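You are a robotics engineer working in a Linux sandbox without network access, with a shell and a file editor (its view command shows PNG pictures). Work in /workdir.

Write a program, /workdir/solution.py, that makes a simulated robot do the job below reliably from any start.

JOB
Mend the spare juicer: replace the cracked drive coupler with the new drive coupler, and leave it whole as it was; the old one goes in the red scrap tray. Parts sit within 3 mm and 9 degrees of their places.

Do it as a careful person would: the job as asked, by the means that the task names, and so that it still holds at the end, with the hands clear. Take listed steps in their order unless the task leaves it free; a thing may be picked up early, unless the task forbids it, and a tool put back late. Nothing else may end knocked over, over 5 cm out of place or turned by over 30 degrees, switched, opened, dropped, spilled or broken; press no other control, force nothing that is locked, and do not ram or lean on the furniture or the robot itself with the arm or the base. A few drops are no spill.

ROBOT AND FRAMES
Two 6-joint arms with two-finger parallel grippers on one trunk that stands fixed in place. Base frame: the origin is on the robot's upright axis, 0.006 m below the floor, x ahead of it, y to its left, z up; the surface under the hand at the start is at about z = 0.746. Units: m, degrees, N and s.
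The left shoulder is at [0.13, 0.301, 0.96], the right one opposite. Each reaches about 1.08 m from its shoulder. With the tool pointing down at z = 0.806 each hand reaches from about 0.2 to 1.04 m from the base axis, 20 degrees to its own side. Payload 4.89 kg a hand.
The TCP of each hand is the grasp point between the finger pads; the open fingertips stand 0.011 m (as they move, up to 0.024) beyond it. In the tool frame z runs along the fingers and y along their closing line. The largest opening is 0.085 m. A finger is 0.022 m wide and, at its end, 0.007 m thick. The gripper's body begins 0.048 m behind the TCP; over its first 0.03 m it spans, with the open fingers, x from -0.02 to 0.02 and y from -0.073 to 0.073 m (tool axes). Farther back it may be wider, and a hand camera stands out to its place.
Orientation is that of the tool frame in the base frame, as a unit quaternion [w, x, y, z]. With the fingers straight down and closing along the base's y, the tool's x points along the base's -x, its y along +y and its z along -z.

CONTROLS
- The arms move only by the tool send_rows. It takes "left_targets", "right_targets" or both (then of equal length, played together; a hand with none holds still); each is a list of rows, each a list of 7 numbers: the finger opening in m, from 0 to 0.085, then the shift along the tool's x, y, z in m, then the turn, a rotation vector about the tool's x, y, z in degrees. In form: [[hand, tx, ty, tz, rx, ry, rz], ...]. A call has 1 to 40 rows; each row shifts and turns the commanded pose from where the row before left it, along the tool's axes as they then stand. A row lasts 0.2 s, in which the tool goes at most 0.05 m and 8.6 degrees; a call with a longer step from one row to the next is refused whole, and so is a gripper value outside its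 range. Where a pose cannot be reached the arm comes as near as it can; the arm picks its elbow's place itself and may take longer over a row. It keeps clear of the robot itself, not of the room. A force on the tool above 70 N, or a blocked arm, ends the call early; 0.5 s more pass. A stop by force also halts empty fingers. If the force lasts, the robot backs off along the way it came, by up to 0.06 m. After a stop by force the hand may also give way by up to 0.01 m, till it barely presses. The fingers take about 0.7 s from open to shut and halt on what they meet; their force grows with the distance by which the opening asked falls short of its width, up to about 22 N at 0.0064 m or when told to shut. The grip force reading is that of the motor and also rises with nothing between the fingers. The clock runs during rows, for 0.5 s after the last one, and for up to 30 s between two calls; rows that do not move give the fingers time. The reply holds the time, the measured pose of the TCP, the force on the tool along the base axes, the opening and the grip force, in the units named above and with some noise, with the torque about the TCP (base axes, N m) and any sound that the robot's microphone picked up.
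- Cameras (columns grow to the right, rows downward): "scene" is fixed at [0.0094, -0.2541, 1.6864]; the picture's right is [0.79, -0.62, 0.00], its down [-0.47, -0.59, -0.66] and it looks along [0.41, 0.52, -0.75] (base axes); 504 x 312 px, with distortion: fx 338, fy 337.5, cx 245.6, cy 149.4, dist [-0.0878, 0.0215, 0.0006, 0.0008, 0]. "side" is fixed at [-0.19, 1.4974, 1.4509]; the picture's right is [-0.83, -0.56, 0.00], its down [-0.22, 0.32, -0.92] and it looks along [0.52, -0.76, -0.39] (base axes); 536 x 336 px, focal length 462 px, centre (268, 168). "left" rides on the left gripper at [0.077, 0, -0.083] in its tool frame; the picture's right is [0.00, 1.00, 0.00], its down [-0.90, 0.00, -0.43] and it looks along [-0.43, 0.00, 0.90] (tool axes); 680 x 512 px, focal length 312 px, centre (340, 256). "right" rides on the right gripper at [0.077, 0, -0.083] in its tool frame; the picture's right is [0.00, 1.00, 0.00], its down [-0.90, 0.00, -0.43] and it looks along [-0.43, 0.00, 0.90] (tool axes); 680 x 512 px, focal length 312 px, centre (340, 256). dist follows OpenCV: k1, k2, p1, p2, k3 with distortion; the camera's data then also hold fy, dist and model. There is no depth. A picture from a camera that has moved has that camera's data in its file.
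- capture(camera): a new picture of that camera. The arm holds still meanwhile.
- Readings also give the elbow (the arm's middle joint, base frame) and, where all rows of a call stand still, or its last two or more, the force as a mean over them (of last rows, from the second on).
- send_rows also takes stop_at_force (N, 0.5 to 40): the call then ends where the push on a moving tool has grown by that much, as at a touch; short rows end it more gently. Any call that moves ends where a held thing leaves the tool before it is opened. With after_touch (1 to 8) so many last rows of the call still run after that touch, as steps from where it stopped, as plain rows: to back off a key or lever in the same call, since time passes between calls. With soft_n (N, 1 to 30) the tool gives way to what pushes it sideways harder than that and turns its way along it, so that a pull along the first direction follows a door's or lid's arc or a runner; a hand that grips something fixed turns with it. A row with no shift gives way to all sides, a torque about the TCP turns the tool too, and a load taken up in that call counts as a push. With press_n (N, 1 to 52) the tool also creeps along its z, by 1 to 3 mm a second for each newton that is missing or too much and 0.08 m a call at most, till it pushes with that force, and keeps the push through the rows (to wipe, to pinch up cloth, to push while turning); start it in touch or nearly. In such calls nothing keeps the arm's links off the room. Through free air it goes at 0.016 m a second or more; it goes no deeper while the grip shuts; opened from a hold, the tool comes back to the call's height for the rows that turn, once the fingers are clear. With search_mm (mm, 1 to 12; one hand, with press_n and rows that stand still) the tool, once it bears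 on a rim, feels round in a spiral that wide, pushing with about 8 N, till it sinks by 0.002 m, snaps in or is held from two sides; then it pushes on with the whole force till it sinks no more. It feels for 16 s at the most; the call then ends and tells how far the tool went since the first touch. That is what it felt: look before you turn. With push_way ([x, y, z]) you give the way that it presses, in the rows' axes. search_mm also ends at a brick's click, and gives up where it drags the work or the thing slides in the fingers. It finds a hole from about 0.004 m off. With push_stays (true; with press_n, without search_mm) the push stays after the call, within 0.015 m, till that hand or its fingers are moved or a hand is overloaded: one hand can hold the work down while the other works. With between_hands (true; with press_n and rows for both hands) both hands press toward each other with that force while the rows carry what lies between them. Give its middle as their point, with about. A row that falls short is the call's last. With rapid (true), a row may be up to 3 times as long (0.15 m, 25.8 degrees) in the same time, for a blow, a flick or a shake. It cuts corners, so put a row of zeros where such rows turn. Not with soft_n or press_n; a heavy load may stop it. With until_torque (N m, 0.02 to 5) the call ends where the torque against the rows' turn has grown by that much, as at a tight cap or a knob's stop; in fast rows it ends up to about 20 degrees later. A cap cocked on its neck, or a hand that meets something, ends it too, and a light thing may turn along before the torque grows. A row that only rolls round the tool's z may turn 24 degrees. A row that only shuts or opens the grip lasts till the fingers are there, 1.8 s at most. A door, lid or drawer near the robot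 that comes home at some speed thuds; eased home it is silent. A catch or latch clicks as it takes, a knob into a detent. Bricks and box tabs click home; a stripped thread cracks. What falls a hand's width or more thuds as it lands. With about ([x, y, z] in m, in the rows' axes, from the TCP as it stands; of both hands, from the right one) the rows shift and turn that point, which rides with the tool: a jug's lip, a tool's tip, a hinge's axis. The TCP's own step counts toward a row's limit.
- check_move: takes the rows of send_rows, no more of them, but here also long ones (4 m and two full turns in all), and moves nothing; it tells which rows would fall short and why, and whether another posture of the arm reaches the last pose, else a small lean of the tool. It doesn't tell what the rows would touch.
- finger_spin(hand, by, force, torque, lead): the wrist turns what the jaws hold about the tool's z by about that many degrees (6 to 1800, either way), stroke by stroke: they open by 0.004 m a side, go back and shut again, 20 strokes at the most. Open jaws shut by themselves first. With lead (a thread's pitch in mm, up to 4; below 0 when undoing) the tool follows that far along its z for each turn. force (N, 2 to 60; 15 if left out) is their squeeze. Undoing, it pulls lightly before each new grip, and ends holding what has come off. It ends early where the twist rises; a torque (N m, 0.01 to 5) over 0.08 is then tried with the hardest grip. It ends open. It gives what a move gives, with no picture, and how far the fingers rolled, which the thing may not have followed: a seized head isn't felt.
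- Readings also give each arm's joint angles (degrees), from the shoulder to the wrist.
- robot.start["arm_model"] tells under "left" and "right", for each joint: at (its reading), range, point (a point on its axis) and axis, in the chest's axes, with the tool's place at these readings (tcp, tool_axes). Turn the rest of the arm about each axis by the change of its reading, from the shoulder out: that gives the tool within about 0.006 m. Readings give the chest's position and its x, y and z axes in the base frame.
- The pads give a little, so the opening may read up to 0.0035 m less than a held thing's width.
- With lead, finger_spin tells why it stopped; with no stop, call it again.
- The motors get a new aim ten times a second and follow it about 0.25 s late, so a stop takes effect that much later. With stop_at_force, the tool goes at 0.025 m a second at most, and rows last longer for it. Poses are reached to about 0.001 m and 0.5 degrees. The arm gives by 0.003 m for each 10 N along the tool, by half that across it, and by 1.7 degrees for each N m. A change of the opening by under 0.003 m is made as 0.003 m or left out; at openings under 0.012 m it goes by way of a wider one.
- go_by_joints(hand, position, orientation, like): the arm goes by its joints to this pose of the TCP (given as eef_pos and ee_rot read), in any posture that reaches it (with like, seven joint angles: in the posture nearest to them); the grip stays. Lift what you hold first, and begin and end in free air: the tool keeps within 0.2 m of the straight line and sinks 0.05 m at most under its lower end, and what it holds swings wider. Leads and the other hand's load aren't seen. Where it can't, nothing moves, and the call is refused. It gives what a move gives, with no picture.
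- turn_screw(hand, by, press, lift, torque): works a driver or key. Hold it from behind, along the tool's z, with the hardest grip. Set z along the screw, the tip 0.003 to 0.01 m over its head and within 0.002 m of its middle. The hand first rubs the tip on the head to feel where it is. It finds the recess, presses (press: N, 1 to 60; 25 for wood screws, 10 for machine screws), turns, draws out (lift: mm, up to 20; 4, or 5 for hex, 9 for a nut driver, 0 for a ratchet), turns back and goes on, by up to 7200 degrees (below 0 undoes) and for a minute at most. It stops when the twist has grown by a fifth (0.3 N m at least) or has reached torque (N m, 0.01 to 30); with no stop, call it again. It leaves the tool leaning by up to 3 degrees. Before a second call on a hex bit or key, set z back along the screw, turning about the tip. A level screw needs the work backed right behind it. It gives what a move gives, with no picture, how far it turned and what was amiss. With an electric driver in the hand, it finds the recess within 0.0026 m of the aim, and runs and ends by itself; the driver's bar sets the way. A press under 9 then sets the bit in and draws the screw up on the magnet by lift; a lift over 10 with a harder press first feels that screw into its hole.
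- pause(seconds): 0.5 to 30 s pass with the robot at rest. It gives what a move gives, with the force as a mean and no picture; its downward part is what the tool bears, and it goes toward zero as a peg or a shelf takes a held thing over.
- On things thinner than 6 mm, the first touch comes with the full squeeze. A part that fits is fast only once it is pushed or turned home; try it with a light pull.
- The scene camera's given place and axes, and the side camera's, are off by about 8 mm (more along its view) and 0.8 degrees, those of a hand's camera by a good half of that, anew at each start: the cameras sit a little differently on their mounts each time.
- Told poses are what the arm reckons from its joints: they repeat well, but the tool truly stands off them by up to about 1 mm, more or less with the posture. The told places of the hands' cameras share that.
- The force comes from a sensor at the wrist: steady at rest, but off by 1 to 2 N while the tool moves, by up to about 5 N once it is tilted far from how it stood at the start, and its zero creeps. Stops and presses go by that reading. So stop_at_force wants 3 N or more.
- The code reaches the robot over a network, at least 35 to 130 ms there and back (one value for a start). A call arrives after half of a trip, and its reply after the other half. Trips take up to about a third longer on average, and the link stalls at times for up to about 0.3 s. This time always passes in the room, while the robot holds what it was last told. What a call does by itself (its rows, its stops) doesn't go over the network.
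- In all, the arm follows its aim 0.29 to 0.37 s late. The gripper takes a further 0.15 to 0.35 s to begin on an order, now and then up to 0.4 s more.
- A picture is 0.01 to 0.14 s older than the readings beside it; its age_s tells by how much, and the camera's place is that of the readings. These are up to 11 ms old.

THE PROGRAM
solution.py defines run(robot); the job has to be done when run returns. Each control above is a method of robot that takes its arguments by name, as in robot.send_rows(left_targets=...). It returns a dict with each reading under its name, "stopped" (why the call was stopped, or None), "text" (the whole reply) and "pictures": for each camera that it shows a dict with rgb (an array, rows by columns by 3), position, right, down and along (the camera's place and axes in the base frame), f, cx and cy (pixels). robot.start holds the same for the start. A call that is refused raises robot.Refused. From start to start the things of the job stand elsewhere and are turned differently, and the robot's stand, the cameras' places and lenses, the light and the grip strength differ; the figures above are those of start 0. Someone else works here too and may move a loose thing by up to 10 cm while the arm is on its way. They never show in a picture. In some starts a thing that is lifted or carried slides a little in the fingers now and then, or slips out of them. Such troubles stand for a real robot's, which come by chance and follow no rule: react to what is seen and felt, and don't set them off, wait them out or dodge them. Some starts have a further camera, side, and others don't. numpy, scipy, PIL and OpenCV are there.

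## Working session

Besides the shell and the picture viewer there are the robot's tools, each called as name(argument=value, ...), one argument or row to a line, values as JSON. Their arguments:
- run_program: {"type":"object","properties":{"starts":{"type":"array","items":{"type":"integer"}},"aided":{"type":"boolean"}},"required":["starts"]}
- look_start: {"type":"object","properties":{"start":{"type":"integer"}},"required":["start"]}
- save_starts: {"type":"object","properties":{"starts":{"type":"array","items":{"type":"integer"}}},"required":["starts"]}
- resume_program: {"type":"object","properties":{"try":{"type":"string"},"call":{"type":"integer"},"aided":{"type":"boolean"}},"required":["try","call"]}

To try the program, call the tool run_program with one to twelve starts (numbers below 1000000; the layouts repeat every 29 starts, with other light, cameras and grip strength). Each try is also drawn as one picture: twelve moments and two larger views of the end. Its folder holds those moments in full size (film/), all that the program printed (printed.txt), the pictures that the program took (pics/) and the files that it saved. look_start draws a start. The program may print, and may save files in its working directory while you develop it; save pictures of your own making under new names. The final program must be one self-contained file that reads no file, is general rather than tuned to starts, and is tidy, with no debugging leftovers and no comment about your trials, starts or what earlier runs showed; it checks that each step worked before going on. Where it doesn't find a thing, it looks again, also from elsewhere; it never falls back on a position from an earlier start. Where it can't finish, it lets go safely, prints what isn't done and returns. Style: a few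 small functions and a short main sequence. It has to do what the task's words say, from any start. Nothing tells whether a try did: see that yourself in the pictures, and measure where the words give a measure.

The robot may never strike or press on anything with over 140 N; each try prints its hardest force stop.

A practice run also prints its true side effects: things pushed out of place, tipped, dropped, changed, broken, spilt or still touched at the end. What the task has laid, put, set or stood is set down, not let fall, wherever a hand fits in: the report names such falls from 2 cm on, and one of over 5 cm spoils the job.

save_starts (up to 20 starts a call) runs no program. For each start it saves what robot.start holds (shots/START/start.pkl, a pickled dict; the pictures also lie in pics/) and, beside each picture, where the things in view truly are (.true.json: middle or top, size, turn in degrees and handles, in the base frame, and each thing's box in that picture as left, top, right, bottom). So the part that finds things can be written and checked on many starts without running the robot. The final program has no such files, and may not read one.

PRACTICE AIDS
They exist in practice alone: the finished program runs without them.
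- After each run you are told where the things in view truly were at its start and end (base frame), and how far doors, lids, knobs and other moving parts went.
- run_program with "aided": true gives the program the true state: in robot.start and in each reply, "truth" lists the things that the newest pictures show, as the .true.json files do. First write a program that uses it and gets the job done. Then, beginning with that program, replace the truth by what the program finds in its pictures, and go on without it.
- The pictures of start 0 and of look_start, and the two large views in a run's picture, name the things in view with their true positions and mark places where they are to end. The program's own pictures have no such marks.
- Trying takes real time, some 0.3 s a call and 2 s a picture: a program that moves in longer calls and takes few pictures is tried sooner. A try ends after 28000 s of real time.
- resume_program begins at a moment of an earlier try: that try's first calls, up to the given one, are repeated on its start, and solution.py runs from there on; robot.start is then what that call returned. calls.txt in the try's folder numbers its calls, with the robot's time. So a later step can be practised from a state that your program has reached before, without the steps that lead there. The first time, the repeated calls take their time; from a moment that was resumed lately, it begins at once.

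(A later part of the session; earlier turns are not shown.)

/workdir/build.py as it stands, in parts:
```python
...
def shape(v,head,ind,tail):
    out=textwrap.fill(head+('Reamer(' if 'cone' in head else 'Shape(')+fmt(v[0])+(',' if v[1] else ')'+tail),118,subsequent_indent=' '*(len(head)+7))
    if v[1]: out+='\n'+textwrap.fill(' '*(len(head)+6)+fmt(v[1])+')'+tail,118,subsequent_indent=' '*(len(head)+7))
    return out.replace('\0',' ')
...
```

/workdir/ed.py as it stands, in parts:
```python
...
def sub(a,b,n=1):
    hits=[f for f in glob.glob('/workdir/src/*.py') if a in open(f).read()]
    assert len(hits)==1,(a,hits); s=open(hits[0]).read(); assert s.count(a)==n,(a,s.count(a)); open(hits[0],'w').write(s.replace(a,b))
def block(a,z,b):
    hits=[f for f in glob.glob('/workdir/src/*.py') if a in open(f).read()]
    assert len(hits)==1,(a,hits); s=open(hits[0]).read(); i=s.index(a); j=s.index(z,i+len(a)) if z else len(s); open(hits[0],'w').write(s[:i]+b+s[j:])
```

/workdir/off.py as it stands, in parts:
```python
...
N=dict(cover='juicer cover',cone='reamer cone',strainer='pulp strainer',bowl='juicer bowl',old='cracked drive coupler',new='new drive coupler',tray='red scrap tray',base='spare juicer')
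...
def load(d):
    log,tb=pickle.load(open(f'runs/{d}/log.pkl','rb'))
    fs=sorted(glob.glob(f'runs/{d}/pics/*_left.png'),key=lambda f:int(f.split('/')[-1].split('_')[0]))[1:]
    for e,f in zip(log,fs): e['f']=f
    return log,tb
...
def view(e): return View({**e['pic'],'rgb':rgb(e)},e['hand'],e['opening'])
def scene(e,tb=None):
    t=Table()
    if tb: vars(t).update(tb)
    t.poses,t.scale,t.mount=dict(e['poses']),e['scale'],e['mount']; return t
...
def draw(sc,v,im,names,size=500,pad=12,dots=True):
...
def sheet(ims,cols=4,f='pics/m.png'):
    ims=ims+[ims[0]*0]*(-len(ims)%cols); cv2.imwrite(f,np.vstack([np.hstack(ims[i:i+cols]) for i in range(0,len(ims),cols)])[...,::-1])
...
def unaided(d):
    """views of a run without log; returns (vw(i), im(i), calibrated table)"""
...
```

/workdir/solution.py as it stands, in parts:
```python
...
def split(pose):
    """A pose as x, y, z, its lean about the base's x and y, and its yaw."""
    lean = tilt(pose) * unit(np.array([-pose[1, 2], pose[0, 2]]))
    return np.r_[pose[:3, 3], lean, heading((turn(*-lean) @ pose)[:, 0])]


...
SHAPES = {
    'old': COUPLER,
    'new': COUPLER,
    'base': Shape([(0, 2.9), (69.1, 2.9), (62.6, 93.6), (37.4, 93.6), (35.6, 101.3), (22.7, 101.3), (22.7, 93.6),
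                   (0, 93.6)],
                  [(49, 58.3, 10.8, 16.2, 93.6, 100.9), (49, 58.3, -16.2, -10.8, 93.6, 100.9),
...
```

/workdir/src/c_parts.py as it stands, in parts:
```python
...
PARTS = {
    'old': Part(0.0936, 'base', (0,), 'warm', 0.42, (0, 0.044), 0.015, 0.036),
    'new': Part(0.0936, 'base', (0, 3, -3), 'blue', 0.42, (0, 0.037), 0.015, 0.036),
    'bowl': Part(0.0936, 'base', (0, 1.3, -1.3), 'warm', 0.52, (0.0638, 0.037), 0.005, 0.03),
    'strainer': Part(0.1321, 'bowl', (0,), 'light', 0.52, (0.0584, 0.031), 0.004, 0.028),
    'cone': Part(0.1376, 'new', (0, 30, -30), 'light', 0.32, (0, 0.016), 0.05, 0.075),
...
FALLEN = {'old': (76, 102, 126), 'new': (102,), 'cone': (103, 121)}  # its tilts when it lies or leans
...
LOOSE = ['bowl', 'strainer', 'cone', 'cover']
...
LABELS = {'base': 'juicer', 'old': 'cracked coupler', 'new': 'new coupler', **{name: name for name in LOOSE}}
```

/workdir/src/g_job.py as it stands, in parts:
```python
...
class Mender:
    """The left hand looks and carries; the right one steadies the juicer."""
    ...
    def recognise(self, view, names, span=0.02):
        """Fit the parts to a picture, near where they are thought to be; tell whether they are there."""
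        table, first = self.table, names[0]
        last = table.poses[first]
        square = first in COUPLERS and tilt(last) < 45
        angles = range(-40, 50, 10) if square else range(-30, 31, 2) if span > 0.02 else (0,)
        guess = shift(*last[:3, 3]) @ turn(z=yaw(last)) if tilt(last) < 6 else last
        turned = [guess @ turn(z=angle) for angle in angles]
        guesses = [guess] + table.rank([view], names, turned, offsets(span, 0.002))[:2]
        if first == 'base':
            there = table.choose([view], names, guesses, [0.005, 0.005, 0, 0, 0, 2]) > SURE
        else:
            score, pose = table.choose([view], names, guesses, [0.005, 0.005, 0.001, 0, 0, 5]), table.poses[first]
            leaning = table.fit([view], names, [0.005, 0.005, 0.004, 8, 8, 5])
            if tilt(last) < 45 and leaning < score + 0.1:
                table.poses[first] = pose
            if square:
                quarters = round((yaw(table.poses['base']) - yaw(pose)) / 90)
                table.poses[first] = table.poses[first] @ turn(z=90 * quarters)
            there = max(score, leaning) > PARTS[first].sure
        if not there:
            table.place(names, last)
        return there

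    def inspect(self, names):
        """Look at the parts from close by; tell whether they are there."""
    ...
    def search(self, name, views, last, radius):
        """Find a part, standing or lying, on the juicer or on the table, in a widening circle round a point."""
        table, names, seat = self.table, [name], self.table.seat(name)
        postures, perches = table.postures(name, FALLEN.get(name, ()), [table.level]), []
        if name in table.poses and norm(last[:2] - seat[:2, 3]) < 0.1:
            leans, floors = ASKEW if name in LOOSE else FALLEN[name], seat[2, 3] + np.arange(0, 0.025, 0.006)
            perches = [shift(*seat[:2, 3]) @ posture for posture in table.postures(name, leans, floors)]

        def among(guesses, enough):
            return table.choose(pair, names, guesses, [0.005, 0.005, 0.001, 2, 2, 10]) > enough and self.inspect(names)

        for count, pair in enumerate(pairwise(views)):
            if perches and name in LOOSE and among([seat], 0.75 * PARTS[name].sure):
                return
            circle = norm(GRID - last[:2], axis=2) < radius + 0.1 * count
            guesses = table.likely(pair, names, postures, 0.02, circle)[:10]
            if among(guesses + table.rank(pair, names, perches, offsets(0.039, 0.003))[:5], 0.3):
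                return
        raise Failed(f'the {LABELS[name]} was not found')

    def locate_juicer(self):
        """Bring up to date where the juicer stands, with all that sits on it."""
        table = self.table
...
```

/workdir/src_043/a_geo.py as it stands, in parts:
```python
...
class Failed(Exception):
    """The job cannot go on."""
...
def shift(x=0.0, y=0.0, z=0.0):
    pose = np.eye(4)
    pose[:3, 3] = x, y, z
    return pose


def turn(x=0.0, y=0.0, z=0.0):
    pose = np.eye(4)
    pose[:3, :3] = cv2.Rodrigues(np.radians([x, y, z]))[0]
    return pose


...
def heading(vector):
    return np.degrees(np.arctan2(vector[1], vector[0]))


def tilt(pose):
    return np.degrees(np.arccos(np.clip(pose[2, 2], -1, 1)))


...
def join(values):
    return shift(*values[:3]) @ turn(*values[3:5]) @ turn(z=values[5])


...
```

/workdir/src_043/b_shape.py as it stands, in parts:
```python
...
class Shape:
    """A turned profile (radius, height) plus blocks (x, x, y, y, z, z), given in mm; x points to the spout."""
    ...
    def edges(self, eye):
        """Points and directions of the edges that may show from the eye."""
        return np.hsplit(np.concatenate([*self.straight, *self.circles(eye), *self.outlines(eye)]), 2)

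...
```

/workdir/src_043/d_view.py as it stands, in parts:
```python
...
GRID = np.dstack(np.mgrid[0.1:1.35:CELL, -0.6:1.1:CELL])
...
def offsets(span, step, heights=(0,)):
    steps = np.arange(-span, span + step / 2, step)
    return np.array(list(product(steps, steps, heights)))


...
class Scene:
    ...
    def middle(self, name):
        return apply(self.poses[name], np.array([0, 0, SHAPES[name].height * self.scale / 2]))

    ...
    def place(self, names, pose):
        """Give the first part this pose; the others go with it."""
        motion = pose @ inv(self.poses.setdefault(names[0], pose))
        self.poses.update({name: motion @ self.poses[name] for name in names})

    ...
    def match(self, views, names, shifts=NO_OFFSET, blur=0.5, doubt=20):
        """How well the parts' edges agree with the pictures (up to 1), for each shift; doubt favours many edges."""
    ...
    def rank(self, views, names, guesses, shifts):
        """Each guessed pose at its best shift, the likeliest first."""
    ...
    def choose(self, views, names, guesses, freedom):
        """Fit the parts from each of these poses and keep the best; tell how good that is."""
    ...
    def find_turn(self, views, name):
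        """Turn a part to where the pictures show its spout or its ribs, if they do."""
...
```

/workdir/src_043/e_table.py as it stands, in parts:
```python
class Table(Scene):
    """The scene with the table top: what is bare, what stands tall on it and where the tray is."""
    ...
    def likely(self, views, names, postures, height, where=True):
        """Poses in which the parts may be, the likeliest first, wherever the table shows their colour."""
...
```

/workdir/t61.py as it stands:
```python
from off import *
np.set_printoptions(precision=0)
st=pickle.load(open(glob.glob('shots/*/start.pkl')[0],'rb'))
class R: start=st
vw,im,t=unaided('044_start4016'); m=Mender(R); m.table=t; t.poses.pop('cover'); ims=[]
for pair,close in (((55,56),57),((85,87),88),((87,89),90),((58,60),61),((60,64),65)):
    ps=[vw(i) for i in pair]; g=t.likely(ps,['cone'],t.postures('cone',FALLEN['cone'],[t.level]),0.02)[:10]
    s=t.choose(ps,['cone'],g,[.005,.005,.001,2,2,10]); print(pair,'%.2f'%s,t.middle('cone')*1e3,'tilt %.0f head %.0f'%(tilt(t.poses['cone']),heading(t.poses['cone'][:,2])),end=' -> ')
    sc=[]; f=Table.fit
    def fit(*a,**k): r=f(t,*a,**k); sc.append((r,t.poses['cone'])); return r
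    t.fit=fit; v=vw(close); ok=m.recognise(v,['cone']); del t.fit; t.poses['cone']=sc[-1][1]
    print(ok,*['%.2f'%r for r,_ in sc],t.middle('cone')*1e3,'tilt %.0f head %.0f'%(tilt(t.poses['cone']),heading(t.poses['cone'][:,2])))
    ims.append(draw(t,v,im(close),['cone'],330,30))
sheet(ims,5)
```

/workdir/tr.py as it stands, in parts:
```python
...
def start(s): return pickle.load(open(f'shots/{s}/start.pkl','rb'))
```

```bash
cd /workdir && time python3 t61.py; cat ed.py; cat off.py; cat rep.py; cat seg.sh; ls -d */ | head -30
```

```text
(55, 56) 0.51 [ 930. -278.  757.] tilt 102 head 59 -> False 0.00 0.00 0.00 0.00 [ 930. -278.  757.] tilt 102 head 59
(85, 87) 0.63 [924. 195. 754.] tilt 127 head 16 -> False 0.18 0.20 0.21 0.20 [926. 197. 754.] tilt 127 head 17
(87, 89) 0.51 [924. 196. 753.] tilt 127 head 15 -> False 0.20 0.20 0.20 0.26 [921. 194. 747.] tilt 129 head 13
(58, 60) 0.62 [ 941. -321.  754.] tilt 122 head -1 -> True 0.10 0.31 0.31 0.35 [ 919. -333.  756.] tilt 127 head -3
(60, 64) 0.62 [ 941. -321.  754.] tilt 122 head -1 -> False 0.10 0.32 0.32 0.31 [ 922. -334.  754.] tilt 125 head 1
import glob
def sub(a,b,n=1):
    hits=[f for f in glob.glob('/workdir/src/*.py') if a in open(f).read()]
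    assert len(hits)==1,(a,hits); s=open(hits[0]).read(); assert s.count(a)==n,(a,s.count(a)); open(hits[0],'w').write(s.replace(a,b))
def block(a,z,b):
    hits=[f for f in glob.glob('/workdir/src/*.py') if a in open(f).read()]
    assert len(hits)==1,(a,hits); s=open(hits[0]).read(); i=s.index(a); j=s.index(z,i+len(a)) if z else len(s); open(hits[0],'w').write(s[:i]+b+s[j:])
import pickle,glob,time,build
exec(build.source(False))
np.set_printoptions(precision=2,suppress=True,linewidth=200)
N=dict(cover='juicer cover',cone='reamer cone',strainer='pulp strainer',bowl='juicer bowl',old='cracked drive coupler',new='new drive coupler',tray='red scrap tray',base='spare juicer')
H=dict(cover=.0712, cone=.0543, strainer=.0333, bowl=.0543, old=.0635, new=.0635, base=.1142)
def load(d):
    log,tb=pickle.load(open(f'runs/{d}/log.pkl','rb'))
    fs=sorted(glob.glob(f'runs/{d}/pics/*_left.png'),key=lambda f:int(f.split('/')[-1].split('_')[0]))[1:]
    for e,f in zip(log,fs): e['f']=f
    return log,tb
def rgb(e): return cv2.imread(e['f'])[...,::-1]
def view(e): return View({**e['pic'],'rgb':rgb(e)},e['hand'],e['opening'])
def scene(e,tb=None):
    t=Table()
    if tb: vars(t).update(tb)
    t.poses,t.scale,t.mount=dict(e['poses']),e['scale'],e['mount']; return t
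def true(e,k):
    t=e['truth'][N[k]]; return shift(*t['centre'])@turn(z=t['yaw']-90)@shift(-0.0145*e['scale'] if k=='bowl' else 0,0,-H[k]*e['scale']/2)
def draw(sc,v,im,names,size=500,pad=12,dots=True):
    px=sc.project(v,sc.edges(v,names)[0])
    if not len(px): px=np.array([[0,0],[680,512.]])
    c=(px.min(0)+px.max(0))/2; w=np.ptp(px,axis=0).max()+2*pad; k=size/w
    M=np.array([[k,0,size/2-k*c[0]],[0,k,size/2-k*c[1]]])
    im=cv2.warpAffine(np.ascontiguousarray(im),M,(size,size),flags=cv2.INTER_CUBIC)
    if dots:
      for p in px@M[:,:2].T+M[:,2]: cv2.circle(im,tuple(np.int32(np.round(p*16))),14,(255,0,0),-1,cv2.LINE_AA,4)
    return im
def sheet(ims,cols=4,f='pics/m.png'):
    ims=ims+[ims[0]*0]*(-len(ims)%cols); cv2.imwrite(f,np.vstack([np.hstack(ims[i:i+cols]) for i in range(0,len(ims),cols)])[...,::-1])
def V(p): return split(p)*[1e3,1e3,1e3,1,1,1]
def unaided(d):
    """views of a run without log; returns (vw(i), im(i), calibrated table)"""
    import json,os
    fs=sorted(glob.glob(f'runs/{d}/pics/*_left.png'),key=lambda f:int(f.split('/')[-1].split('_')[0]))[1:]
    e=load('042_start4009')[0][0]; rel=inv(view(e).told)@e['hand']
    im=lambda i:cv2.imread(fs[i])[...,::-1]
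    def vw(i):
        v=View({**json.load(open(fs[i][:-3]+'json')),'rgb':im(i)},None,0.085); v.hand=v.told@rel; return v
    t=Table(); c=f'runs/{d}/table.pkl'
    if not os.path.exists(c):
        far,near=[vw(i) for i in range(4)],[vw(i) for i in (4,5,6)]
        t.poses={'strainer':t.spot_juicer(far)[0]}; assert t.calibrate(near,far); t.chart(far+near); any(map(t.find_tray,far)); pickle.dump(vars(t),open(c,'wb'))
    vars(t).update(pickle.load(open(c,'rb'))); return vw,im,t
import sys,re,glob
for d in sorted(glob.glob(f'runs/{sys.argv[1]}_*'),key=lambda d:int(d.split('start')[1].split('_')[0])):
    L=open(d+'/out.txt').read().split('\n'); o=[]; seat=None; run=[]
    def flush():
        global run
        if run: o.append(' '.join(run) if len(run)<4 else '%s..(%d)..%s'%(run[0],len(run),run[-1]))
        run=[]
    for i,l in enumerate(L):
        m=re.search(r'> (\w+) \(?\'?(\w+)',l)
        if m:
            flush(); seat=m[1]=='seat'
            if seat: o.append('|'+m[2][:3])
            if m[1] in('recover','search','sidestep') and int(l.split()[1][1:])>20 and i<len(L)-8: o.append('<%s %s %s>'%(m[1][:3],m[2][:3],l.split()[1]))
        if seat and 'felt' in l: run.append(l.replace(']',' ').replace('[',' ').split()[-1])
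        if 'TROUBLE' in l and int(l.split()[-1])>3: o.append('T'+l.split()[-1])
        if 'DROP' in l: o.append(l[l.index('DROP'):])
        if "['" in l and not any(l[l.index("['"):] in x for x in o): o.append(l.split()[1]+l[l.index("['"):])
    last={}
    for l in L:
        m=re.search(r'fit p\d+ (\w+)\S* (\S+) .*ERR \w+ \[(.*)\] yaw (\S+) tilt (\S+)',l)
        if m: last[m[1]]='%s:%s/%.1f'%(m[1][:3],m[2][1:],max(abs(float(v)) for v in m[3].split()))
    low={}
    for l,n in zip(L,L[1:]):
        m=re.search(r'fit p\d+ (\w+)\S* (\S+) ',l)
        if m and ('rec' in n or 'hold' in n): k=m[1][:3]+('H' if 'hold' in n else ''); low[k]=min(low.get(k,1),float(m[2]))
        if 'calib' in l: low['cal']=float(l.split('[')[1].split(']')[0])/100
    if 'low' in sys.argv: last={k:'%s%d'%(k,100*v) for k,v in sorted(low.items())}
    print((d[14:]+' '+' '.join(o))[:420],'#',' '.join(last.values()) if len(sys.argv)>2 else '')
# seg.sh run from to [filter]
awk -v a=$2 -v b=$3 '{c=substr($2,2)+0} c>=a&&c<=b' runs/$1/out.txt | sed -E "s/stopped in row ([0-9]+) \((left|right) hand\): the force on the tool changed.*/TOUCH r\1/; s/\['stops so far.*//; s/base\+[a-z+]*/stack/; s/ +/ /g; s/\[ /[/g; s/^ ?[0-9]+ c/c/" | grep -E "${4:-.}" | cut -c1-150
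pics/
runs/
shots/
src/
src_016/
src_024/
src_030/
src_032/
src_037/
src_040/
src_041/
src_043/
start0/
real	2m16.279s
user	2m15.785s
sys	0m0.225s
```

```bash
cd /workdir && cat > e70.py <<'E'
from ed import *
sub("""        turned = [guess @ turn(z=angle) for angle in angles]
""","""        turned = [guess @ turn(z=angle) for angle in angles]
        if first in FALLEN and tilt(last) > 65:
            postures, span = table.postures(first, FALLEN[first], table.span(first, last)[:1]), 0.03
            turned += [shift(*table.middle(first)[:2]) @ posture for posture in postures if tilt(posture) > 65]
""")
E
python3 e70.py && cat > t62.py <<'E'
from off import *
np.set_printoptions(precision=0)
st=pickle.load(open(glob.glob('shots/*/start.pkl')[0],'rb'))
class R: start=st
vw,im,t=unaided('044_start4016'); m=Mender(R); m.table=t; t.poses.pop('cover'); ims=[]
for pair,close,c in (((55,56),57,(.9,.18)),((85,87),88,(.9,.18)),((87,89),90,(.9,.18)),((58,60),61,(.93,-.3)),((60,64),65,(.93,-.3))):
    ps=[vw(i) for i in pair]; where=norm(GRID-c,axis=2)<0.15
    print('bare guesses',len(t.likely(ps,['cone'],t.postures('cone',(),[t.level]),0.02,where&t.bare)),end=' ')
    g=t.likely(ps,['cone'],t.postures('cone',FALLEN['cone'],[t.level]),0.02,where)[:10]
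    s=t.choose(ps,['cone'],g,[.005,.005,.001,2,2,10]); print(pair,'%.2f'%s,t.middle('cone')*1e3,'tilt %.0f head %.0f'%(tilt(t.poses['cone']),heading(t.poses['cone'][:,2])),end=' -> ')
    sc=[]; f=Table.fit
    def fit(*a,**k): r=f(t,*a,**k); sc.append((r,t.poses['cone'])); return r
    t.fit=fit; v=vw(close); t0=time.time(); ok=m.recognise(v,['cone']); del t.fit; t.poses['cone']=sc[-1][1]
    print(ok,*['%.2f'%r for r,_ in sc],t.middle('cone')*1e3,'tilt %.0f head %.0f'%(tilt(t.poses['cone']),heading(t.poses['cone'][:,2])),'%.1fs'%(time.time()-t0))
    ims.append(draw(t,v,im(close),['cone'],330,30))
sheet(ims,5)
E
time python3 t62.py; ls runs/044_start4016; cat runs/044_start4016/printed.txt
```

```text
bare guesses 7 (55, 56) 0.48 [917. 189. 754.] tilt 122 head -14 -> False 0.30 0.30 0.29 0.30 0.30 [915. 186. 756.] tilt 121 head -16 1.2s
bare guesses 4 (85, 87) 0.63 [924. 195. 754.] tilt 127 head 16 -> True 0.18 0.40 0.29 0.41 0.51 [907. 185. 760.] tilt 102 head -125 1.3s
bare guesses 3 (87, 89) 0.51 [924. 196. 753.] tilt 127 head 15 -> True 0.20 0.43 0.33 0.43 0.51 [907. 185. 760.] tilt 102 head -124 1.3s
bare guesses 0 (58, 60) 0.62 [ 941. -321.  754.] tilt 122 head -1 -> True 0.10 0.38 0.43 0.43 0.41 [ 914. -339.  758.] tilt 120 head -51 1.2s
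bare guesses 0 (60, 64) 0.62 [ 941. -321.  754.] tilt 122 head -1 -> True 0.10 0.43 0.41 0.43 0.42 [ 914. -339.  758.] tilt 117 head -50 1.2s
calls.txt
film
film.png
pics
printed.txt
solution.py
table.pkl
cone: it slipped in the fingers; trying again
cone: it slipped out of the fingers; trying again
cone: stopped in row 8 (left hand): the held thing left the tool; the commanded pose is now the measured one; trying again
cone: there is no room for the hand; trying again
cone: there is no room for the hand; trying again
cone: there is no room for the hand; trying again
Stopped: the cone was not found. Not done: fitting the cone, fitting the cover
real	0m27.126s
user	0m26.778s
sys	0m0.387s
```

View /workdir/pics/m.png

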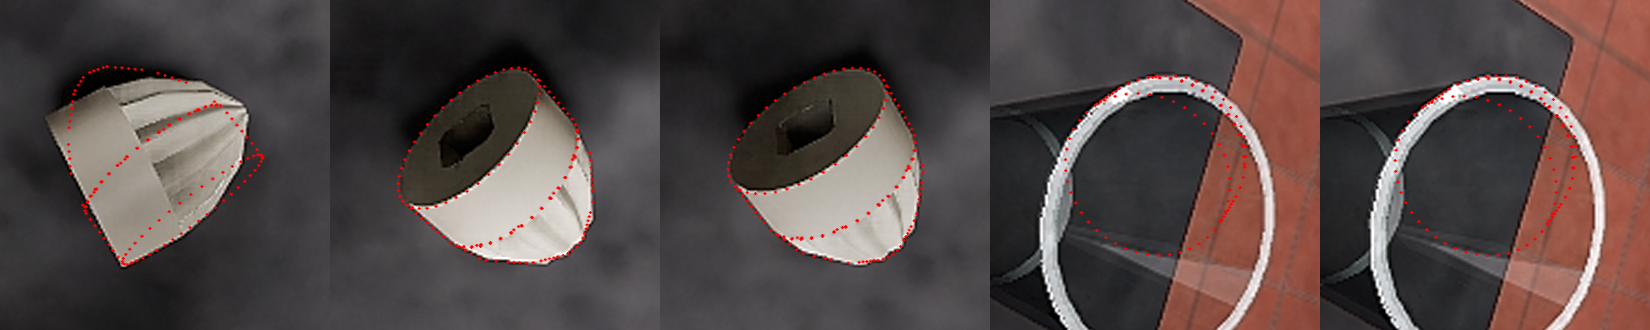

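```bash
cd /workdir && cat > e71.py <<'E'
from ed import *
block("""        turned = [guess @ turn(z=angle) for angle in angles]
""","""        if first == 'base':
""","""        turned = [guess @ turn(z=angle) for angle in angles]
        guesses = [guess] + table.rank([view], names, turned, offsets(span, 0.002))[:2]
        if first in FALLEN and tilt(last) > 65:
            table.place(names, last)
            spot, floor = shift(*table.middle(first)[:2]), table.span(first, last)[0]
            lying = [spot @ pose for pose in table.postures(first, FALLEN[first], [floor]) if tilt(pose) > 65]
            guesses += table.rank([view], names, lying, offsets(0.03, 0.002))[:8]
""")
block("""        def among(guesses, enough):
""","""        raise Failed(f'the {LABELS[name]} was not found')""","""        def among(guesses, enough):
            with suppress(Missed):
                score = table.choose(pair, names, guesses, [0.005, 0.005, 0.001, 2, 2, 10])
                return score > enough and self.inspect(names)

        apart = norm(GRID - last[:2], axis=2)
        for count, pair in enumerate(pairwise(views)):
            if perches and name in LOOSE and among([seat], 0.75 * PARTS[name].sure):
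                return
            circle = apart < radius + 0.1 * count * table.bare
            guesses = table.likely(pair, names, postures, 0.02, circle)[:10]
            if among(guesses + table.rank(pair, names, perches, offsets(0.039, 0.003))[:5], 0.3):
                return
""")
E
python3 e71.py && time python3 t62.py; cat src/f_arm.py; cat x_lie.py; cat drop_cone.py; ls runs | tail -80 | tr '\n' ' '
```

```text
bare guesses 7 (55, 56) 0.48 [917. 189. 754.] tilt 122 head -14 -> False 0.30 0.29 0.30 0.29 0.28 0.31 0.29 0.24 0.23 0.25 0.31 0.30 [916. 192. 752.] tilt 124 head 17 1.3s
bare guesses 4 (85, 87) 0.63 [924. 195. 754.] tilt 127 head 16 -> True 0.18 0.20 0.40 0.29 0.28 0.25 0.28 0.28 0.25 0.28 0.41 0.51 [907. 185. 760.] tilt 102 head -125 1.3s
bare guesses 3 (87, 89) 0.51 [924. 196. 753.] tilt 127 head 15 -> True 0.20 0.20 0.43 0.33 0.31 0.28 0.31 0.28 0.24 0.25 0.43 0.51 [907. 185. 760.] tilt 102 head -124 1.3s
bare guesses 0 (58, 60) 0.62 [ 941. -321.  754.] tilt 122 head -1 -> True 0.10 0.31 0.38 0.43 0.41 0.40 0.39 0.33 0.32 0.28 0.43 0.41 [ 914. -339.  758.] tilt 120 head -52 1.3s
bare guesses 0 (60, 64) 0.62 [ 941. -321.  754.] tilt 122 head -1 -> True 0.10 0.32 0.43 0.41 0.40 0.38 0.39 0.35 0.31 0.28 0.43 0.43 [ 914. -339.  758.] tilt 117 head -50 1.3s
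# ---------------------------------------------------------------- moving

OPEN = 0.085
FLIP = np.diag([1.0, -1, -1, 1])


class Arm:
    """One arm. In its hand's frame z points from the TCP to the wrist, and x to the camera."""

    def __init__(self, robot, side):
        self.robot, self.side, self.reply, self.grip = robot, side, robot.start, OPEN
        self.shoulder = np.add(robot.start['chest position'], robot.start['arm_model'][side]['point'][0])

    def read(self, name):
        return np.array(self.reply[f'{self.side}_{name}'])

    def hand(self):
        pose = shift(*self.read('eef_pos'))
        pose[:3, :3] = Rotation.from_quat(np.roll(self.read('ee_rot'), -1)).as_matrix()
        return pose @ FLIP

    def facing(self, point):
        """The upright hand at this point, its camera toward the shoulder."""
        return shift(*point) @ turn(z=heading(self.shoulder[:2] - point[:2]))

    def drawn_in(self, hand, radius):
        """The hand drawn back to within this radius of the shoulder."""
        way = self.shoulder[:2] - hand[:2, 3]
        return shift(*max(0, norm(way) - radius) * unit(way)) @ hand

    def limbs(self, hand):
        """Balls (x, y, z, radius) round the arm with its hand there, and by how much that overtaxes it."""
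        outward, wrist = np.sign(self.shoulder[1]), hand[:3, 3] + 0.242 * hand[:3, 2]
        out = norm((wrist - self.shoulder)[:2])
        aside = np.degrees(np.arcsin(min(1, 0.134 / out)))
        left = turn(z=heading(wrist - self.shoulder) + outward * aside)[:3, 1]
        back = unit(np.cross(hand[:3, 2], left))
        reach = wrist + 0.1 * back + outward * 0.134 * left - self.shoulder
        forearm = unit(np.sqrt(max(0, 0.667 - reach @ reach)) * np.cross(unit(reach), left) - reach)
        balls = [(*wrist, 0.06), (*(wrist + 0.1 * back), 0.06)]
        balls += [(*(self.shoulder + reach + way * forearm), 0.06) for way in (0, 0.08, 0.16)]
        half, tip = (self.grip or self.read('opening')) / 2, fingertip(self.grip)
        fingers = [(0, half + 0.003, 0.012 - tip, 0.012), (0, half + 0.014, 0.022, 0.018), (0, 0.048, 0.062, 0.026)]
        for x, y, z, r in fingers + [(0, 0, 0.115, 0.045), (0, 0, 0.175, 0.045), (0.08, 0, 0.093, 0.025)]:
            balls += [(*apply(hand, np.array([x, side, z])), r) for side in {y, -y}]
        excess = [norm(reach) - 0.805, 0.145 - norm(reach), 0.24 - out, 0.29 - norm(wrist[:2]),
                  -0.95 - back @ hand[:3, 0], (tilt(hand) - 63) / 100]
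        return np.array(balls), np.maximum(excess, 0).sum()

    def between(self, start, goal, step):
        """Poses from start to goal, in a swing round the shoulder that keeps the wrist within its range."""
        ends = []
        for pose in (start, goal):
            bearing = heading(pose[:3, 3] - self.shoulder) + 180
            ends.append(np.r_[split(turn(z=-bearing) @ shift(*-self.shoulder) @ pose), bearing])
        change = ends[1] - ends[0]
        length = np.hypot(norm(change[:3]), min(ends[0][0], ends[1][0]) * np.radians(change[6]))
        angle = norm(change[3:5]) + abs(change[5] + change[6]) + 0.5 * abs(change[6])
        count = int(max(length / step, angle / 7.5)) + 1
        return [shift(*self.shoulder) @ turn(z=way[6]) @ join(way) for way in np.linspace(*ends, count + 1)[1:]]

    def steps(self, path):
        """The shifts and turns that lead the tool from each pose of the hand to the next."""
        moves = [inv(a @ FLIP) @ b @ FLIP for a, b in pairwise(path)]
        return [[*move[:3, 3], *Rotation.from_matrix(move[:3, :3]).as_rotvec(degrees=True)] for move in moves]

    def targets(self, steps):
        return {f'{self.side}_targets': [[float(value) for value in (self.grip, *step)] for step in steps]}

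    def reaches(self, goal):
        """Ask the robot whether the hand can get to goal from above, and back off from it."""
        way = self.between(self.hand(), shift(z=0.07) @ goal, 0.05)[::-3][::-1]
        steps = self.steps([self.hand(), *way, goal, goal @ shift(z=0.05)])
        return 'fall short' not in self.robot.check_move(**self.targets(steps))['text']

    def send(self, steps, **options):
        """Play rows; tell why they were stopped, if they were."""
        for first in range(0, len(steps), 40):
            self.reply = self.robot.send_rows(**self.targets(steps[first:first + 40]), **options)
            if self.reply['stopped']:
                break
        return self.reply['stopped']

    def follow(self, goals, step, **options):
        path = [self.hand()]
        for goal in goals:
            path += self.between(path[-1], goal, step)
        return self.send(self.steps(path + 2 * path[-1:]), **options)

    def move(self, *goals, step=0.04):
        """Go through free air and make sure of arriving."""
        for path, tolerance in ((goals, 0.002), (goals[-1:], 0.004), (goals[-1:], 0.008)):
            stopped = self.follow(path, step)
            if stopped and (f'{self.side} hand' in stopped or 'held thing' not in stopped):
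                raise Missed(stopped)
            miss = norm((self.hand() - goals[-1])[:3, 3])
            if miss < tolerance:
                return
            if miss > 0.03 and len(goals) > 1:
                break
        raise Missed(f'the {self.side} arm fell short')

    def feel(self, goal, force=4):
        """Go slowly toward goal, up to the first touch."""
        return self.follow([goal], 0.004, stop_at_force=force)

    def press(self, force, seconds, **options):
        """Push straight down with this force."""
        down = -(self.hand() @ FLIP)[2, :3]
        self.send(np.zeros((5 * seconds, 6)), press_n=force, push_way=down.tolist(), **options)

    def fingers(self, opening):
        self.grip = opening
        self.send(np.zeros((1, 6)))



def _lay(m, name, rng):
    m.locate(name, False); orig = Mender.grasps
    Mender.grasps = lambda s, n: [(h, c + 100 * (abs(tilt(h) - 40) > 3)) for h, c in orig(s, n)]
    try: m.pick(name)
    finally: Mender.grasps = orig
    spot = m.table.poses[name][:2, 3]
    eased = turn(*-78 * unit(split(inv(m.in_hand))[3:5]))
    hand = m.best([(m.table.rest(name, shift(*spot) @ turn(z=rng.uniform(0, 360)) @ eased @ shift(z=-0.02), m.table.level) @ inv(m.in_hand), 0) for _ in range(16)])
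    m.travel(m.left, shift(z=0.03) @ hand); m.left.feel(shift(z=-0.01) @ hand); m.release()
    _say('DROP', name, 'dir %.0f' % wrap(heading(m.table.poses[name][:, 2]) - yaw(m.left.facing(spot))))
def _run(robot):
    m = Mender(robot); m.survey(); rng = np.random.default_rng(int(m.left.reply['time'] * 100))
    m.bring('cover', m.park); m.bring('cone', m.park)
    for name in ['new', 'cone', 'new', 'cone', 'new', 'cone']:
        try: _lay(m, name, rng)
        except Missed as e: print('lay failed', e); m.recover()
        m.held or m.locate(name, True); m.bring(name, m.park)
    m.withdraw()
_DROPS.update(product(['cone', 'new'], ['seat']))
033_start3007 033_start3008 033_start3009 033_start3010 033_start3011 034_start3000 034_start3002 034_start3004 034_start3008 034_start3009 034_start3010 034_start3011 035_start3000 035_start3001 035_start3002 035_start3005 035_start3008 035_start3009 035_start3010 035_start3011 036_start3008 036_start3011 037_start3000 037_start3002 037_start3005 037_start3008 037_start3009 037_start3010 038_start3012 038_start3013 038_start3014 038_start3015 038_start3016 038_start3017 038_start3018 038_start3019 038_start3020 038_start3021 038_start3022 038_start3023 039_start3023 040_start3024 040_start3025 040_start3026 040_start3027 040_start3028 040_start3029 040_start3030 040_start3031 040_start3032 040_start3034 040_start3035 040_start3047 041_start4000 041_start4001 041_start4002 041_start4003 041_start4004 041_start4005 041_start4006 041_start4007 041_start4008 041_start4009 041_start4010 041_start4011 042_start4009 042_start4011 043_start4012 044_start4013 044_start4014 044_start4015 044_start4016 044_start4017 044_start4018 044_start4019 044_start4020 044_start4021 044_start4022 044_start4023 044_start4024 
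real	0m25.551s
user	0m25.615s
sys	0m0.276s
```

```bash
cd /workdir && cat src/b_shape.py | head -45; cat > t63.py <<'E'
from off import *
np.set_printoptions(precision=0)
st=pickle.load(open(glob.glob('shots/*/start.pkl')[0],'rb'))
class R: start=st
vw,im,t=unaided('044_start4016'); m=Mender(R); m.table=t; t.poses.pop('cover'); ims=[]
v=vw(57)
lying=[shift(.915,.189)@p for p in t.postures('cone',FALLEN['cone'],[t.level])[1:]]
g=t.rank([v],['cone'],lying,offsets(0.03,0.002)); res=[]
for i,p in enumerate(g):
    t.poses['cone']=p; r=t.match([v],['cone'],blur=2)[0]
    s=t.fit([v],['cone'],[.005,.005,.004,8,8,5]); t.find_turn([v],'cone'); s2=t.fit([v],['cone'],[.005,.005,.004,8,8,5])
    res.append((s2,i,r,s,t.poses['cone'],t.edges(v,['cone']).shape[1]))
for s2,i,r,s,p,n in sorted(res,key=lambda a:-a[0])[:5]:
    t.poses['cone']=p; print(i,'%.2f %.2f %.2f'%(r,s,s2),n,t.middle('cone')*1e3,'tilt %.0f head %.0f'%(tilt(p),heading(p[:,2]))); ims.append(draw(t,v,im(57),['cone'],330,30))
sheet(ims,5)
E
python3 t63.py
```

```text
# ---------------------------------------------------------------- what the parts look like

class Shape:
    """A turned profile (radius, height) plus blocks (x, x, y, y, z, z), given in mm; x points to the spout."""

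    def __init__(self, profile, blocks=()):
        self.profile = np.array(profile) / 1000
        self.blocks = np.reshape(blocks, (-1, 3, 2)) / 1000
        self.hull = np.vstack([self.profile, self.profile[1] * (1, 0), self.blocks[:, ::2, 1]])
        self.radius, self.height = self.hull.max(0)
        section = cv2.fillPoly(np.zeros((256, 256), np.uint8), [np.int32(self.profile * 2000 + (0, 8))], 1)
        self.section = cv2.erode(section, np.ones((3, 3))) > 0
        self.straight = list(self.block_edges())

    def circles(self, eye):
        """Sharp bends of the profile show all round, soft ones only on the outline."""
        sides = unit(np.diff(self.profile, axis=0))
        for (r, z), below, above in zip(self.profile[1:], sides, sides[1:]):
            a = np.linspace(0, 2 * np.pi, int(20 + 1000 * r), endpoint=False)
            sight = np.c_[z - eye[2] + 0 * a, eye[0] * np.cos(a) + eye[1] * np.sin(a) - r]
            shows = (below @ above < 0.7) | ((sight @ below) * (sight @ above) < 0)
            yield np.c_[r * np.cos(a), r * np.sin(a), z + 0 * a, -np.sin(a), np.cos(a), 0 * a][shows]

    def block_edges(self):
        for block in self.blocks:
            for a, b in product(np.array(list(product(*block))), repeat=2):
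                if np.count_nonzero(b - a) == 1 and (b - a).sum() > 0.005:
                    points = np.linspace(a, b, int(norm(b - a) / 0.0025) + 2)[1:-1]
                    yield np.c_[points, 0 * points + unit(b - a)]

    def outlines(self, eye):
        for a, b in zip(self.profile, self.profile[1:]):
            if b[1] - a[1] > 0.004:
                r, z = np.linspace(a, b, int(norm(b - a) / 0.0025) + 2)[1:-1].T
                slope = (b[0] - a[0]) / (b[1] - a[1])
                cos = (r + slope * (eye[2] - z)) / norm(eye[:2])
                for side in (-1, 1):
                    angle = np.arctan2(eye[1], eye[0]) + side * np.arccos(np.clip(cos, -1, 1))
                    c, s = np.cos(angle), np.sin(angle)
                    yield np.c_[r * c, r * s, z, slope * c, slope * s, 1 + 0 * z][abs(cos) < 0.9]

    def edges(self, eye):
        """Points and directions of the edges that may show from the eye."""
        return np.hsplit(np.concatenate([*self.straight, *self.circles(eye), *self.outlines(eye)]), 2)

39 0.12 0.47 0.44 138 [907. 182. 763.] tilt 104 head -125
24 0.18 0.46 0.43 138 [907. 181. 764.] tilt 104 head -125
44 0.09 0.27 0.41 138 [918. 199. 763.] tilt 102 head -125
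2 0.24 0.40 0.40 147 [900. 197. 753.] tilt 96 head -17
26 0.20 0.32 0.39 151 [898. 188. 746.] tilt 86 head -1
```

View /workdir/pics/m.png

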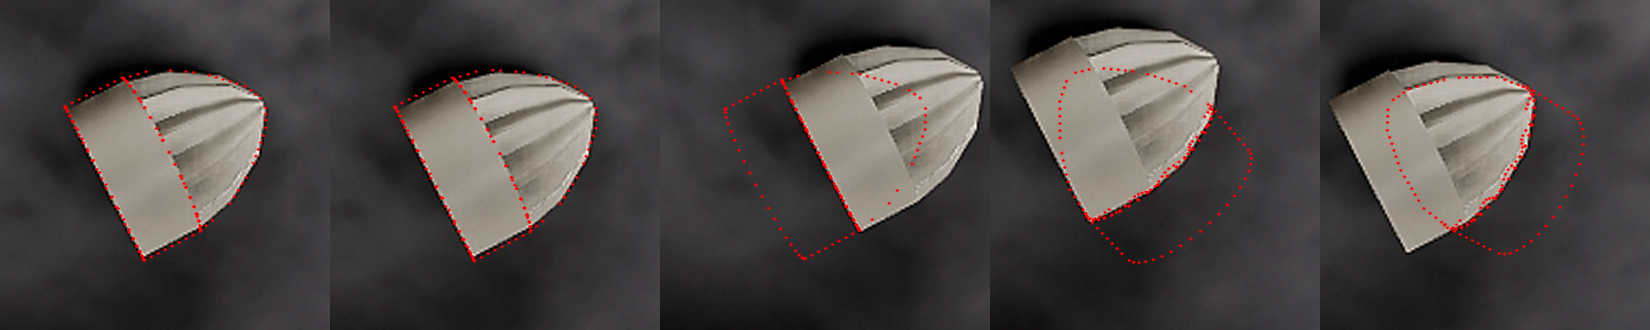

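```bash
cd /workdir && grep -l "DROP cone" runs/03[3-7]*/out.txt | tr '\n' ' '; grep -n "Reamer(" solution.py | tail -1; grep -n -A3 "'cone': Reamer" solution.py; nproc; cat > t64.py <<'E'
from off import *
n=0
for f in sorted(glob.glob('runs/03[0-9]*/log.pkl')+glob.glob('runs/04*/log.pkl')):
    d=f.split('/')[1]; log,tb=load(d); o=[]
    for i,e in enumerate(log):
        t=(e.get('truth') or {}).get(N['cone'])
        if t and 'f' in e and 'cone' in e['poses'] and tilt(e['poses']['cone'])>65 and e['opening']>0.08 and t['centre'][2]<tb['level']+0.04:
            o.append('%d:%.0f'%(i,100*norm(np.subtract(e['pic']['position'],t['centre']))))
    if o: print(d,*o)
E
python3 t64.py
```

```text
156:    'cone': Reamer([(0, 0), (25.5, 0), (25.5, 18.5), (25.2, 18.5), (23.5, 28.1), (16.5, 40.1), (7.5, 50.1),
156:    'cone': Reamer([(0, 0), (25.5, 0), (25.5, 18.5), (25.2, 18.5), (23.5, 28.1), (16.5, 40.1), (7.5, 50.1),
157-                   (0, 54.3)]),
158-    'cover': Shape([(0, 0.4), (66.6, 0.4), (66.6, 27.6), (62.1, 27.6), (46.7, 50.9), (11.3, 50.9), (11.3, 70),
159-                    (0, 70)]),
2
030_start2007 47:19 48:36 51:18
038_start3018 20:42 21:66
040_start3035 52:18
```

```bash
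cd /workdir && grep -c "DROP cone dir" runs/*/out.txt | grep -v ":0" | tr '\n' ' '; sed -i "s#glob.glob('runs/03\[0-9\]\*/log.pkl')+glob.glob('runs/04\*/log.pkl')#glob.glob('runs/0[12]*/log.pkl')#" t64.py; python3 t64.py 2>&1 | tail -40
```

```text
runs/026_start19/out.txt:1 runs/026_start22/out.txt:1 runs/026_start25/out.txt:1 runs/026_start26/out.txt:1 runs/027_start19/out.txt:2 runs/027_start22/out.txt:1 runs/027_start27/out.txt:3 runs/027_start28/out.txt:1 runs/028_start19/out.txt:1 runs/028_start25/out.txt:1 runs/028_start28/out.txt:2 024_start19 20:26 21:29 22:28 23:25 24:26 25:26
026_start19 25:33 26:56 27:37 28:36 29:29 30:29 31:49 32:35 33:54 34:19 35:53 36:17 37:53 38:35 39:65 42:22 43:56 44:53
026_start22 25:33 28:39 29:37 41:42 42:61 48:49 49:37 50:41 51:38 52:45 53:61 61:40 62:37 65:39 66:62 69:45 70:54 71:42 72:59 73:40
026_start25 27:33 30:37 39:37 40:17 41:61 42:32 43:55 44:45 45:56 46:43 47:66 48:68
026_start26 22:33
027_start19 28:33 29:37 30:19 31:19 76:33 77:36 78:19 79:37 80:18 81:18 82:33 83:37 84:18 85:33 86:37 89:18 90:33 91:37 94:18 95:33 96:37 99:18
027_start22 35:33 36:37 37:18 38:19
027_start27 41:33 42:37 43:18 44:19 67:33 68:37 69:18 70:19 93:33 94:37 104:18
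027_start28 34:33 35:37 36:18 37:19
028_start19 28:33 29:36 30:18 31:19 32:33 33:37 34:19 35:33 36:37 37:18 38:33 39:37 40:18 41:33 42:37 43:19
028_start25 28:32 29:37 30:18 31:19 32:33 33:37 34:18 35:33 36:37 37:18 38:33 39:37 40:18 41:33 42:37 43:18
028_start28 29:33 30:37 31:18 32:19 49:33 50:37 51:18 52:19 53:33 54:37 55:18 56:33 57:37 58:18 59:33 60:37 61:18 62:33 63:37 64:18
```

```bash
cd /workdir && cat > t65.py <<'E'
from off import *
import sys
np.set_printoptions(precision=0)
cone=SHAPES['cone']; star=cone.straight
def edges(eye):
    cone.straight=star if MODE==0 or eye[2]>0.8*norm(eye[:2]) else []
    r=Shape.edges(cone,eye); cone.straight=star; return r
cone.edges=edges
def test(t,vs,c,step):
    global MODE
    o=[]
    for MODE in (0,1):
        lying=[shift(c[0]+.01,c[1]-.01)@p for p in t.postures('cone',FALLEN['cone'],[t.level])[1:]]
        res=[]
        for p in t.rank(vs,['cone'],lying,offsets(0.03,step))[:8]:
            t.poses['cone']=p; s=t.fit(vs,['cone'],[.005,.005,.002,8,8,5]); res.append((s,t.poses['cone'],t.middle('cone'),len(res)))
        s,p,mid,i=max(res,key=lambda a:a[0])
        f=max([r[0] for r in res if norm(r[2]-mid)>0.01 or r[1][:3,2]@p[:3,2]<0.85]+[0])
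        o.append('#%d %.2f (%.2f) e%2.0f t%3.0f h%4.0f'%(i,s,f,1e3*norm((mid-c)[:2]),tilt(p),heading(p[:,2])))
    return ' | '.join(o)
S={'026_start19':[34,36],'026_start25':[40],'027_start19':[(28,29),30,(76,77),78,80,(82,83),84,89,94],'027_start22':[(35,36),37,38],'027_start27':[(41,42),43,(67,68),69,(93,94),104],'027_start28':[(34,35),36],'028_start19':[(28,29),30,37],'028_start25':[(28,29),30,34],'028_start28':[(29,30),31,(49,50),51,55],'030_start2007':[47,51]}
if sys.argv[1]=='0':
    vw,im,t=unaided('044_start4016'); t.poses.pop('cover')
    for k in [(55,56),57,(85,87),88,(87,89),90]: print('4016',k,test(t,[vw(i) for i in np.atleast_1d(k)],np.array([.906,.184,.76]),.002*np.size(k)))
    for k in [(58,60),61,65]: print('glass',k,test(t,[vw(i) for i in np.atleast_1d(k)],np.array([.92,-.32,.76]),.002*np.size(k)))
for d in list(S)[int(sys.argv[1])::2]:
    log,tb=load(d)
    for k in S[d]:
        es=[log[i] for i in np.atleast_1d(k)]; t=scene(es[-1],tb)
        print(d[:3],d[9:],k,test(t,[view(e) for e in es],np.array(es[-1]['truth'][N['cone']]['centre']),.002*len(es)))
E
(python3 t65.py 0 > o0.txt 2>&1 & python3 t65.py 1 > o1.txt 2>&1; wait); cat o0.txt o1.txt
```

```text
4016 (55, 56) #4 0.51 (0.48) e 4 t134 h -44 | #4 0.51 (0.48) e 4 t134 h -44
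4016 57 #0 0.39 (0.33) e13 t 95 h -17 | #0 0.34 (0.33) e12 t127 h   2
4016 (85, 87) #2 0.62 (0.55) e21 t132 h  27 | #7 0.63 (0.58) e22 t128 h  20
4016 88 #0 0.52 (0.31) e 1 t102 h-125 | #0 0.54 (0.30) e 1 t102 h-125
4016 (87, 89) #4 0.51 (0.46) e21 t134 h  27 | #5 0.53 (0.44) e19 t137 h  22
4016 90 #0 0.55 (0.33) e 1 t102 h-124 | #0 0.57 (0.34) e 1 t102 h-124
glass (58, 60) #0 0.63 (0.61) e22 t122 h  -3 | #0 0.63 (0.62) e22 t122 h  -3
glass 61 #4 0.45 (0.44) e29 t108 h -47 | #2 0.45 (0.42) e28 t128 h -58
glass 65 #0 0.44 (0.39) e23 t115 h -39 | #2 0.43 (0.42) e30 t127 h -62
026 19 34 #3 0.47 (0.38) e 1 t122 h  93 | #2 0.45 (0.32) e 2 t122 h  94
026 19 36 #7 0.43 (0.39) e22 t116 h  94 | #0 0.38 (0.29) e 2 t122 h  94
027 19 (28, 29) #1 0.58 (0.36) e 1 t123 h 122 | #6 0.60 (0.36) e 1 t122 h 122
027 19 30 #0 0.46 (0.29) e 2 t121 h 122 | #0 0.44 (0.28) e 2 t121 h 122
027 19 (76, 77) #0 0.35 (0.33) e14 t123 h  74 | #7 0.40 (0.36) e 2 t103 h-164
027 19 78 #0 0.42 (0.35) e 3 t103 h-164 | #0 0.38 (0.32) e 3 t103 h-164
027 19 80 #0 0.51 (0.37) e 2 t104 h-164 | #0 0.53 (0.35) e 4 t105 h-165
027 19 (82, 83) #0 0.37 (0.35) e15 t130 h  82 | #4 0.40 (0.38) e 2 t103 h-164
027 19 84 #0 0.52 (0.38) e 2 t104 h-164 | #0 0.54 (0.37) e 4 t105 h-165
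027 19 89 #0 0.46 (0.36) e 2 t103 h-164 | #0 0.54 (0.36) e 3 t104 h-164
027 19 94 #0 0.49 (0.39) e 2 t103 h-165 | #0 0.52 (0.34) e 3 t104 h-164
027 27 (41, 42) #2 0.58 (0.39) e 1 t123 h-112 | #2 0.59 (0.39) e 1 t123 h-112
027 27 43 #2 0.55 (0.28) e 3 t124 h-111 | #2 0.54 (0.28) e 3 t124 h-111
027 27 (67, 68) #0 0.58 (0.42) e 1 t123 h-101 | #6 0.60 (0.42) e 1 t123 h-102
027 27 69 #0 0.53 (0.30) e 3 t123 h-101 | #0 0.52 (0.28) e 3 t123 h-101
027 27 (93, 94) #7 0.42 (0.35) e 4 t132 h-127 | #6 0.43 (0.36) e 4 t132 h-127
027 27 104 #0 0.57 (0.34) e 1 t103 h-118 | #0 0.58 (0.35) e 2 t105 h-118
028 19 (28, 29) #1 0.53 (0.41) e 1 t123 h-149 | #0 0.54 (0.41) e 1 t123 h-149
028 19 30 #0 0.48 (0.27) e 2 t121 h-148 | #0 0.45 (0.26) e 3 t121 h-148
028 19 37 #0 0.38 (0.28) e 2 t121 h-148 | #0 0.38 (0.29) e 2 t122 h-148
028 28 (29, 30) #0 0.64 (0.47) e 1 t123 h-178 | #7 0.66 (0.47) e 1 t123 h-179
028 28 31 #0 0.54 (0.27) e 2 t121 h-178 | #0 0.53 (0.28) e 2 t121 h-178
028 28 (49, 50) #0 0.64 (0.47) e 1 t122 h-179 | #0 0.65 (0.47) e 1 t122 h-179
028 28 51 #0 0.56 (0.25) e 3 t120 h-179 | #0 0.53 (0.27) e 3 t120 h-179
028 28 55 #0 0.52 (0.26) e 3 t120 h-179 | #0 0.51 (0.27) e 3 t120 h-179
026 25 40 #0 0.50 (0.31) e 2 t103 h -49 | #0 0.53 (0.31) e 2 t102 h -49
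027 22 (35, 36) #4 0.56 (0.37) e 1 t123 h 177 | #4 0.58 (0.36) e 1 t123 h 177
027 22 37 #0 0.44 (0.28) e 2 t122 h 178 | #0 0.45 (0.26) e 3 t123 h 178
027 22 38 #0 0.53 (0.28) e 1 t124 h 178 | #0 0.52 (0.28) e 3 t123 h 178
027 28 (34, 35) #0 0.60 (0.47) e 1 t123 h-173 | #0 0.61 (0.47) e 1 t123 h-173
027 28 36 #0 0.54 (0.40) e 2 t121 h-173 | #0 0.53 (0.27) e 3 t121 h-173
028 25 (28, 29) #0 0.54 (0.35) e 1 t123 h 136 | #0 0.56 (0.36) e 1 t122 h 136
028 25 30 #0 0.40 (0.26) e 3 t122 h 135 | #0 0.41 (0.26) e 2 t119 h 135
028 25 34 #0 0.44 (0.29) e 3 t123 h 135 | #0 0.39 (0.30) e 2 t120 h 136
030 2007 47 #0 0.63 (0.37) e 1 t104 h-176 | #0 0.60 (0.36) e 2 t104 h-176
030 2007 51 #0 0.48 (0.37) e 1 t103 h-176 | #0 0.54 (0.37) e 2 t104 h-176
```

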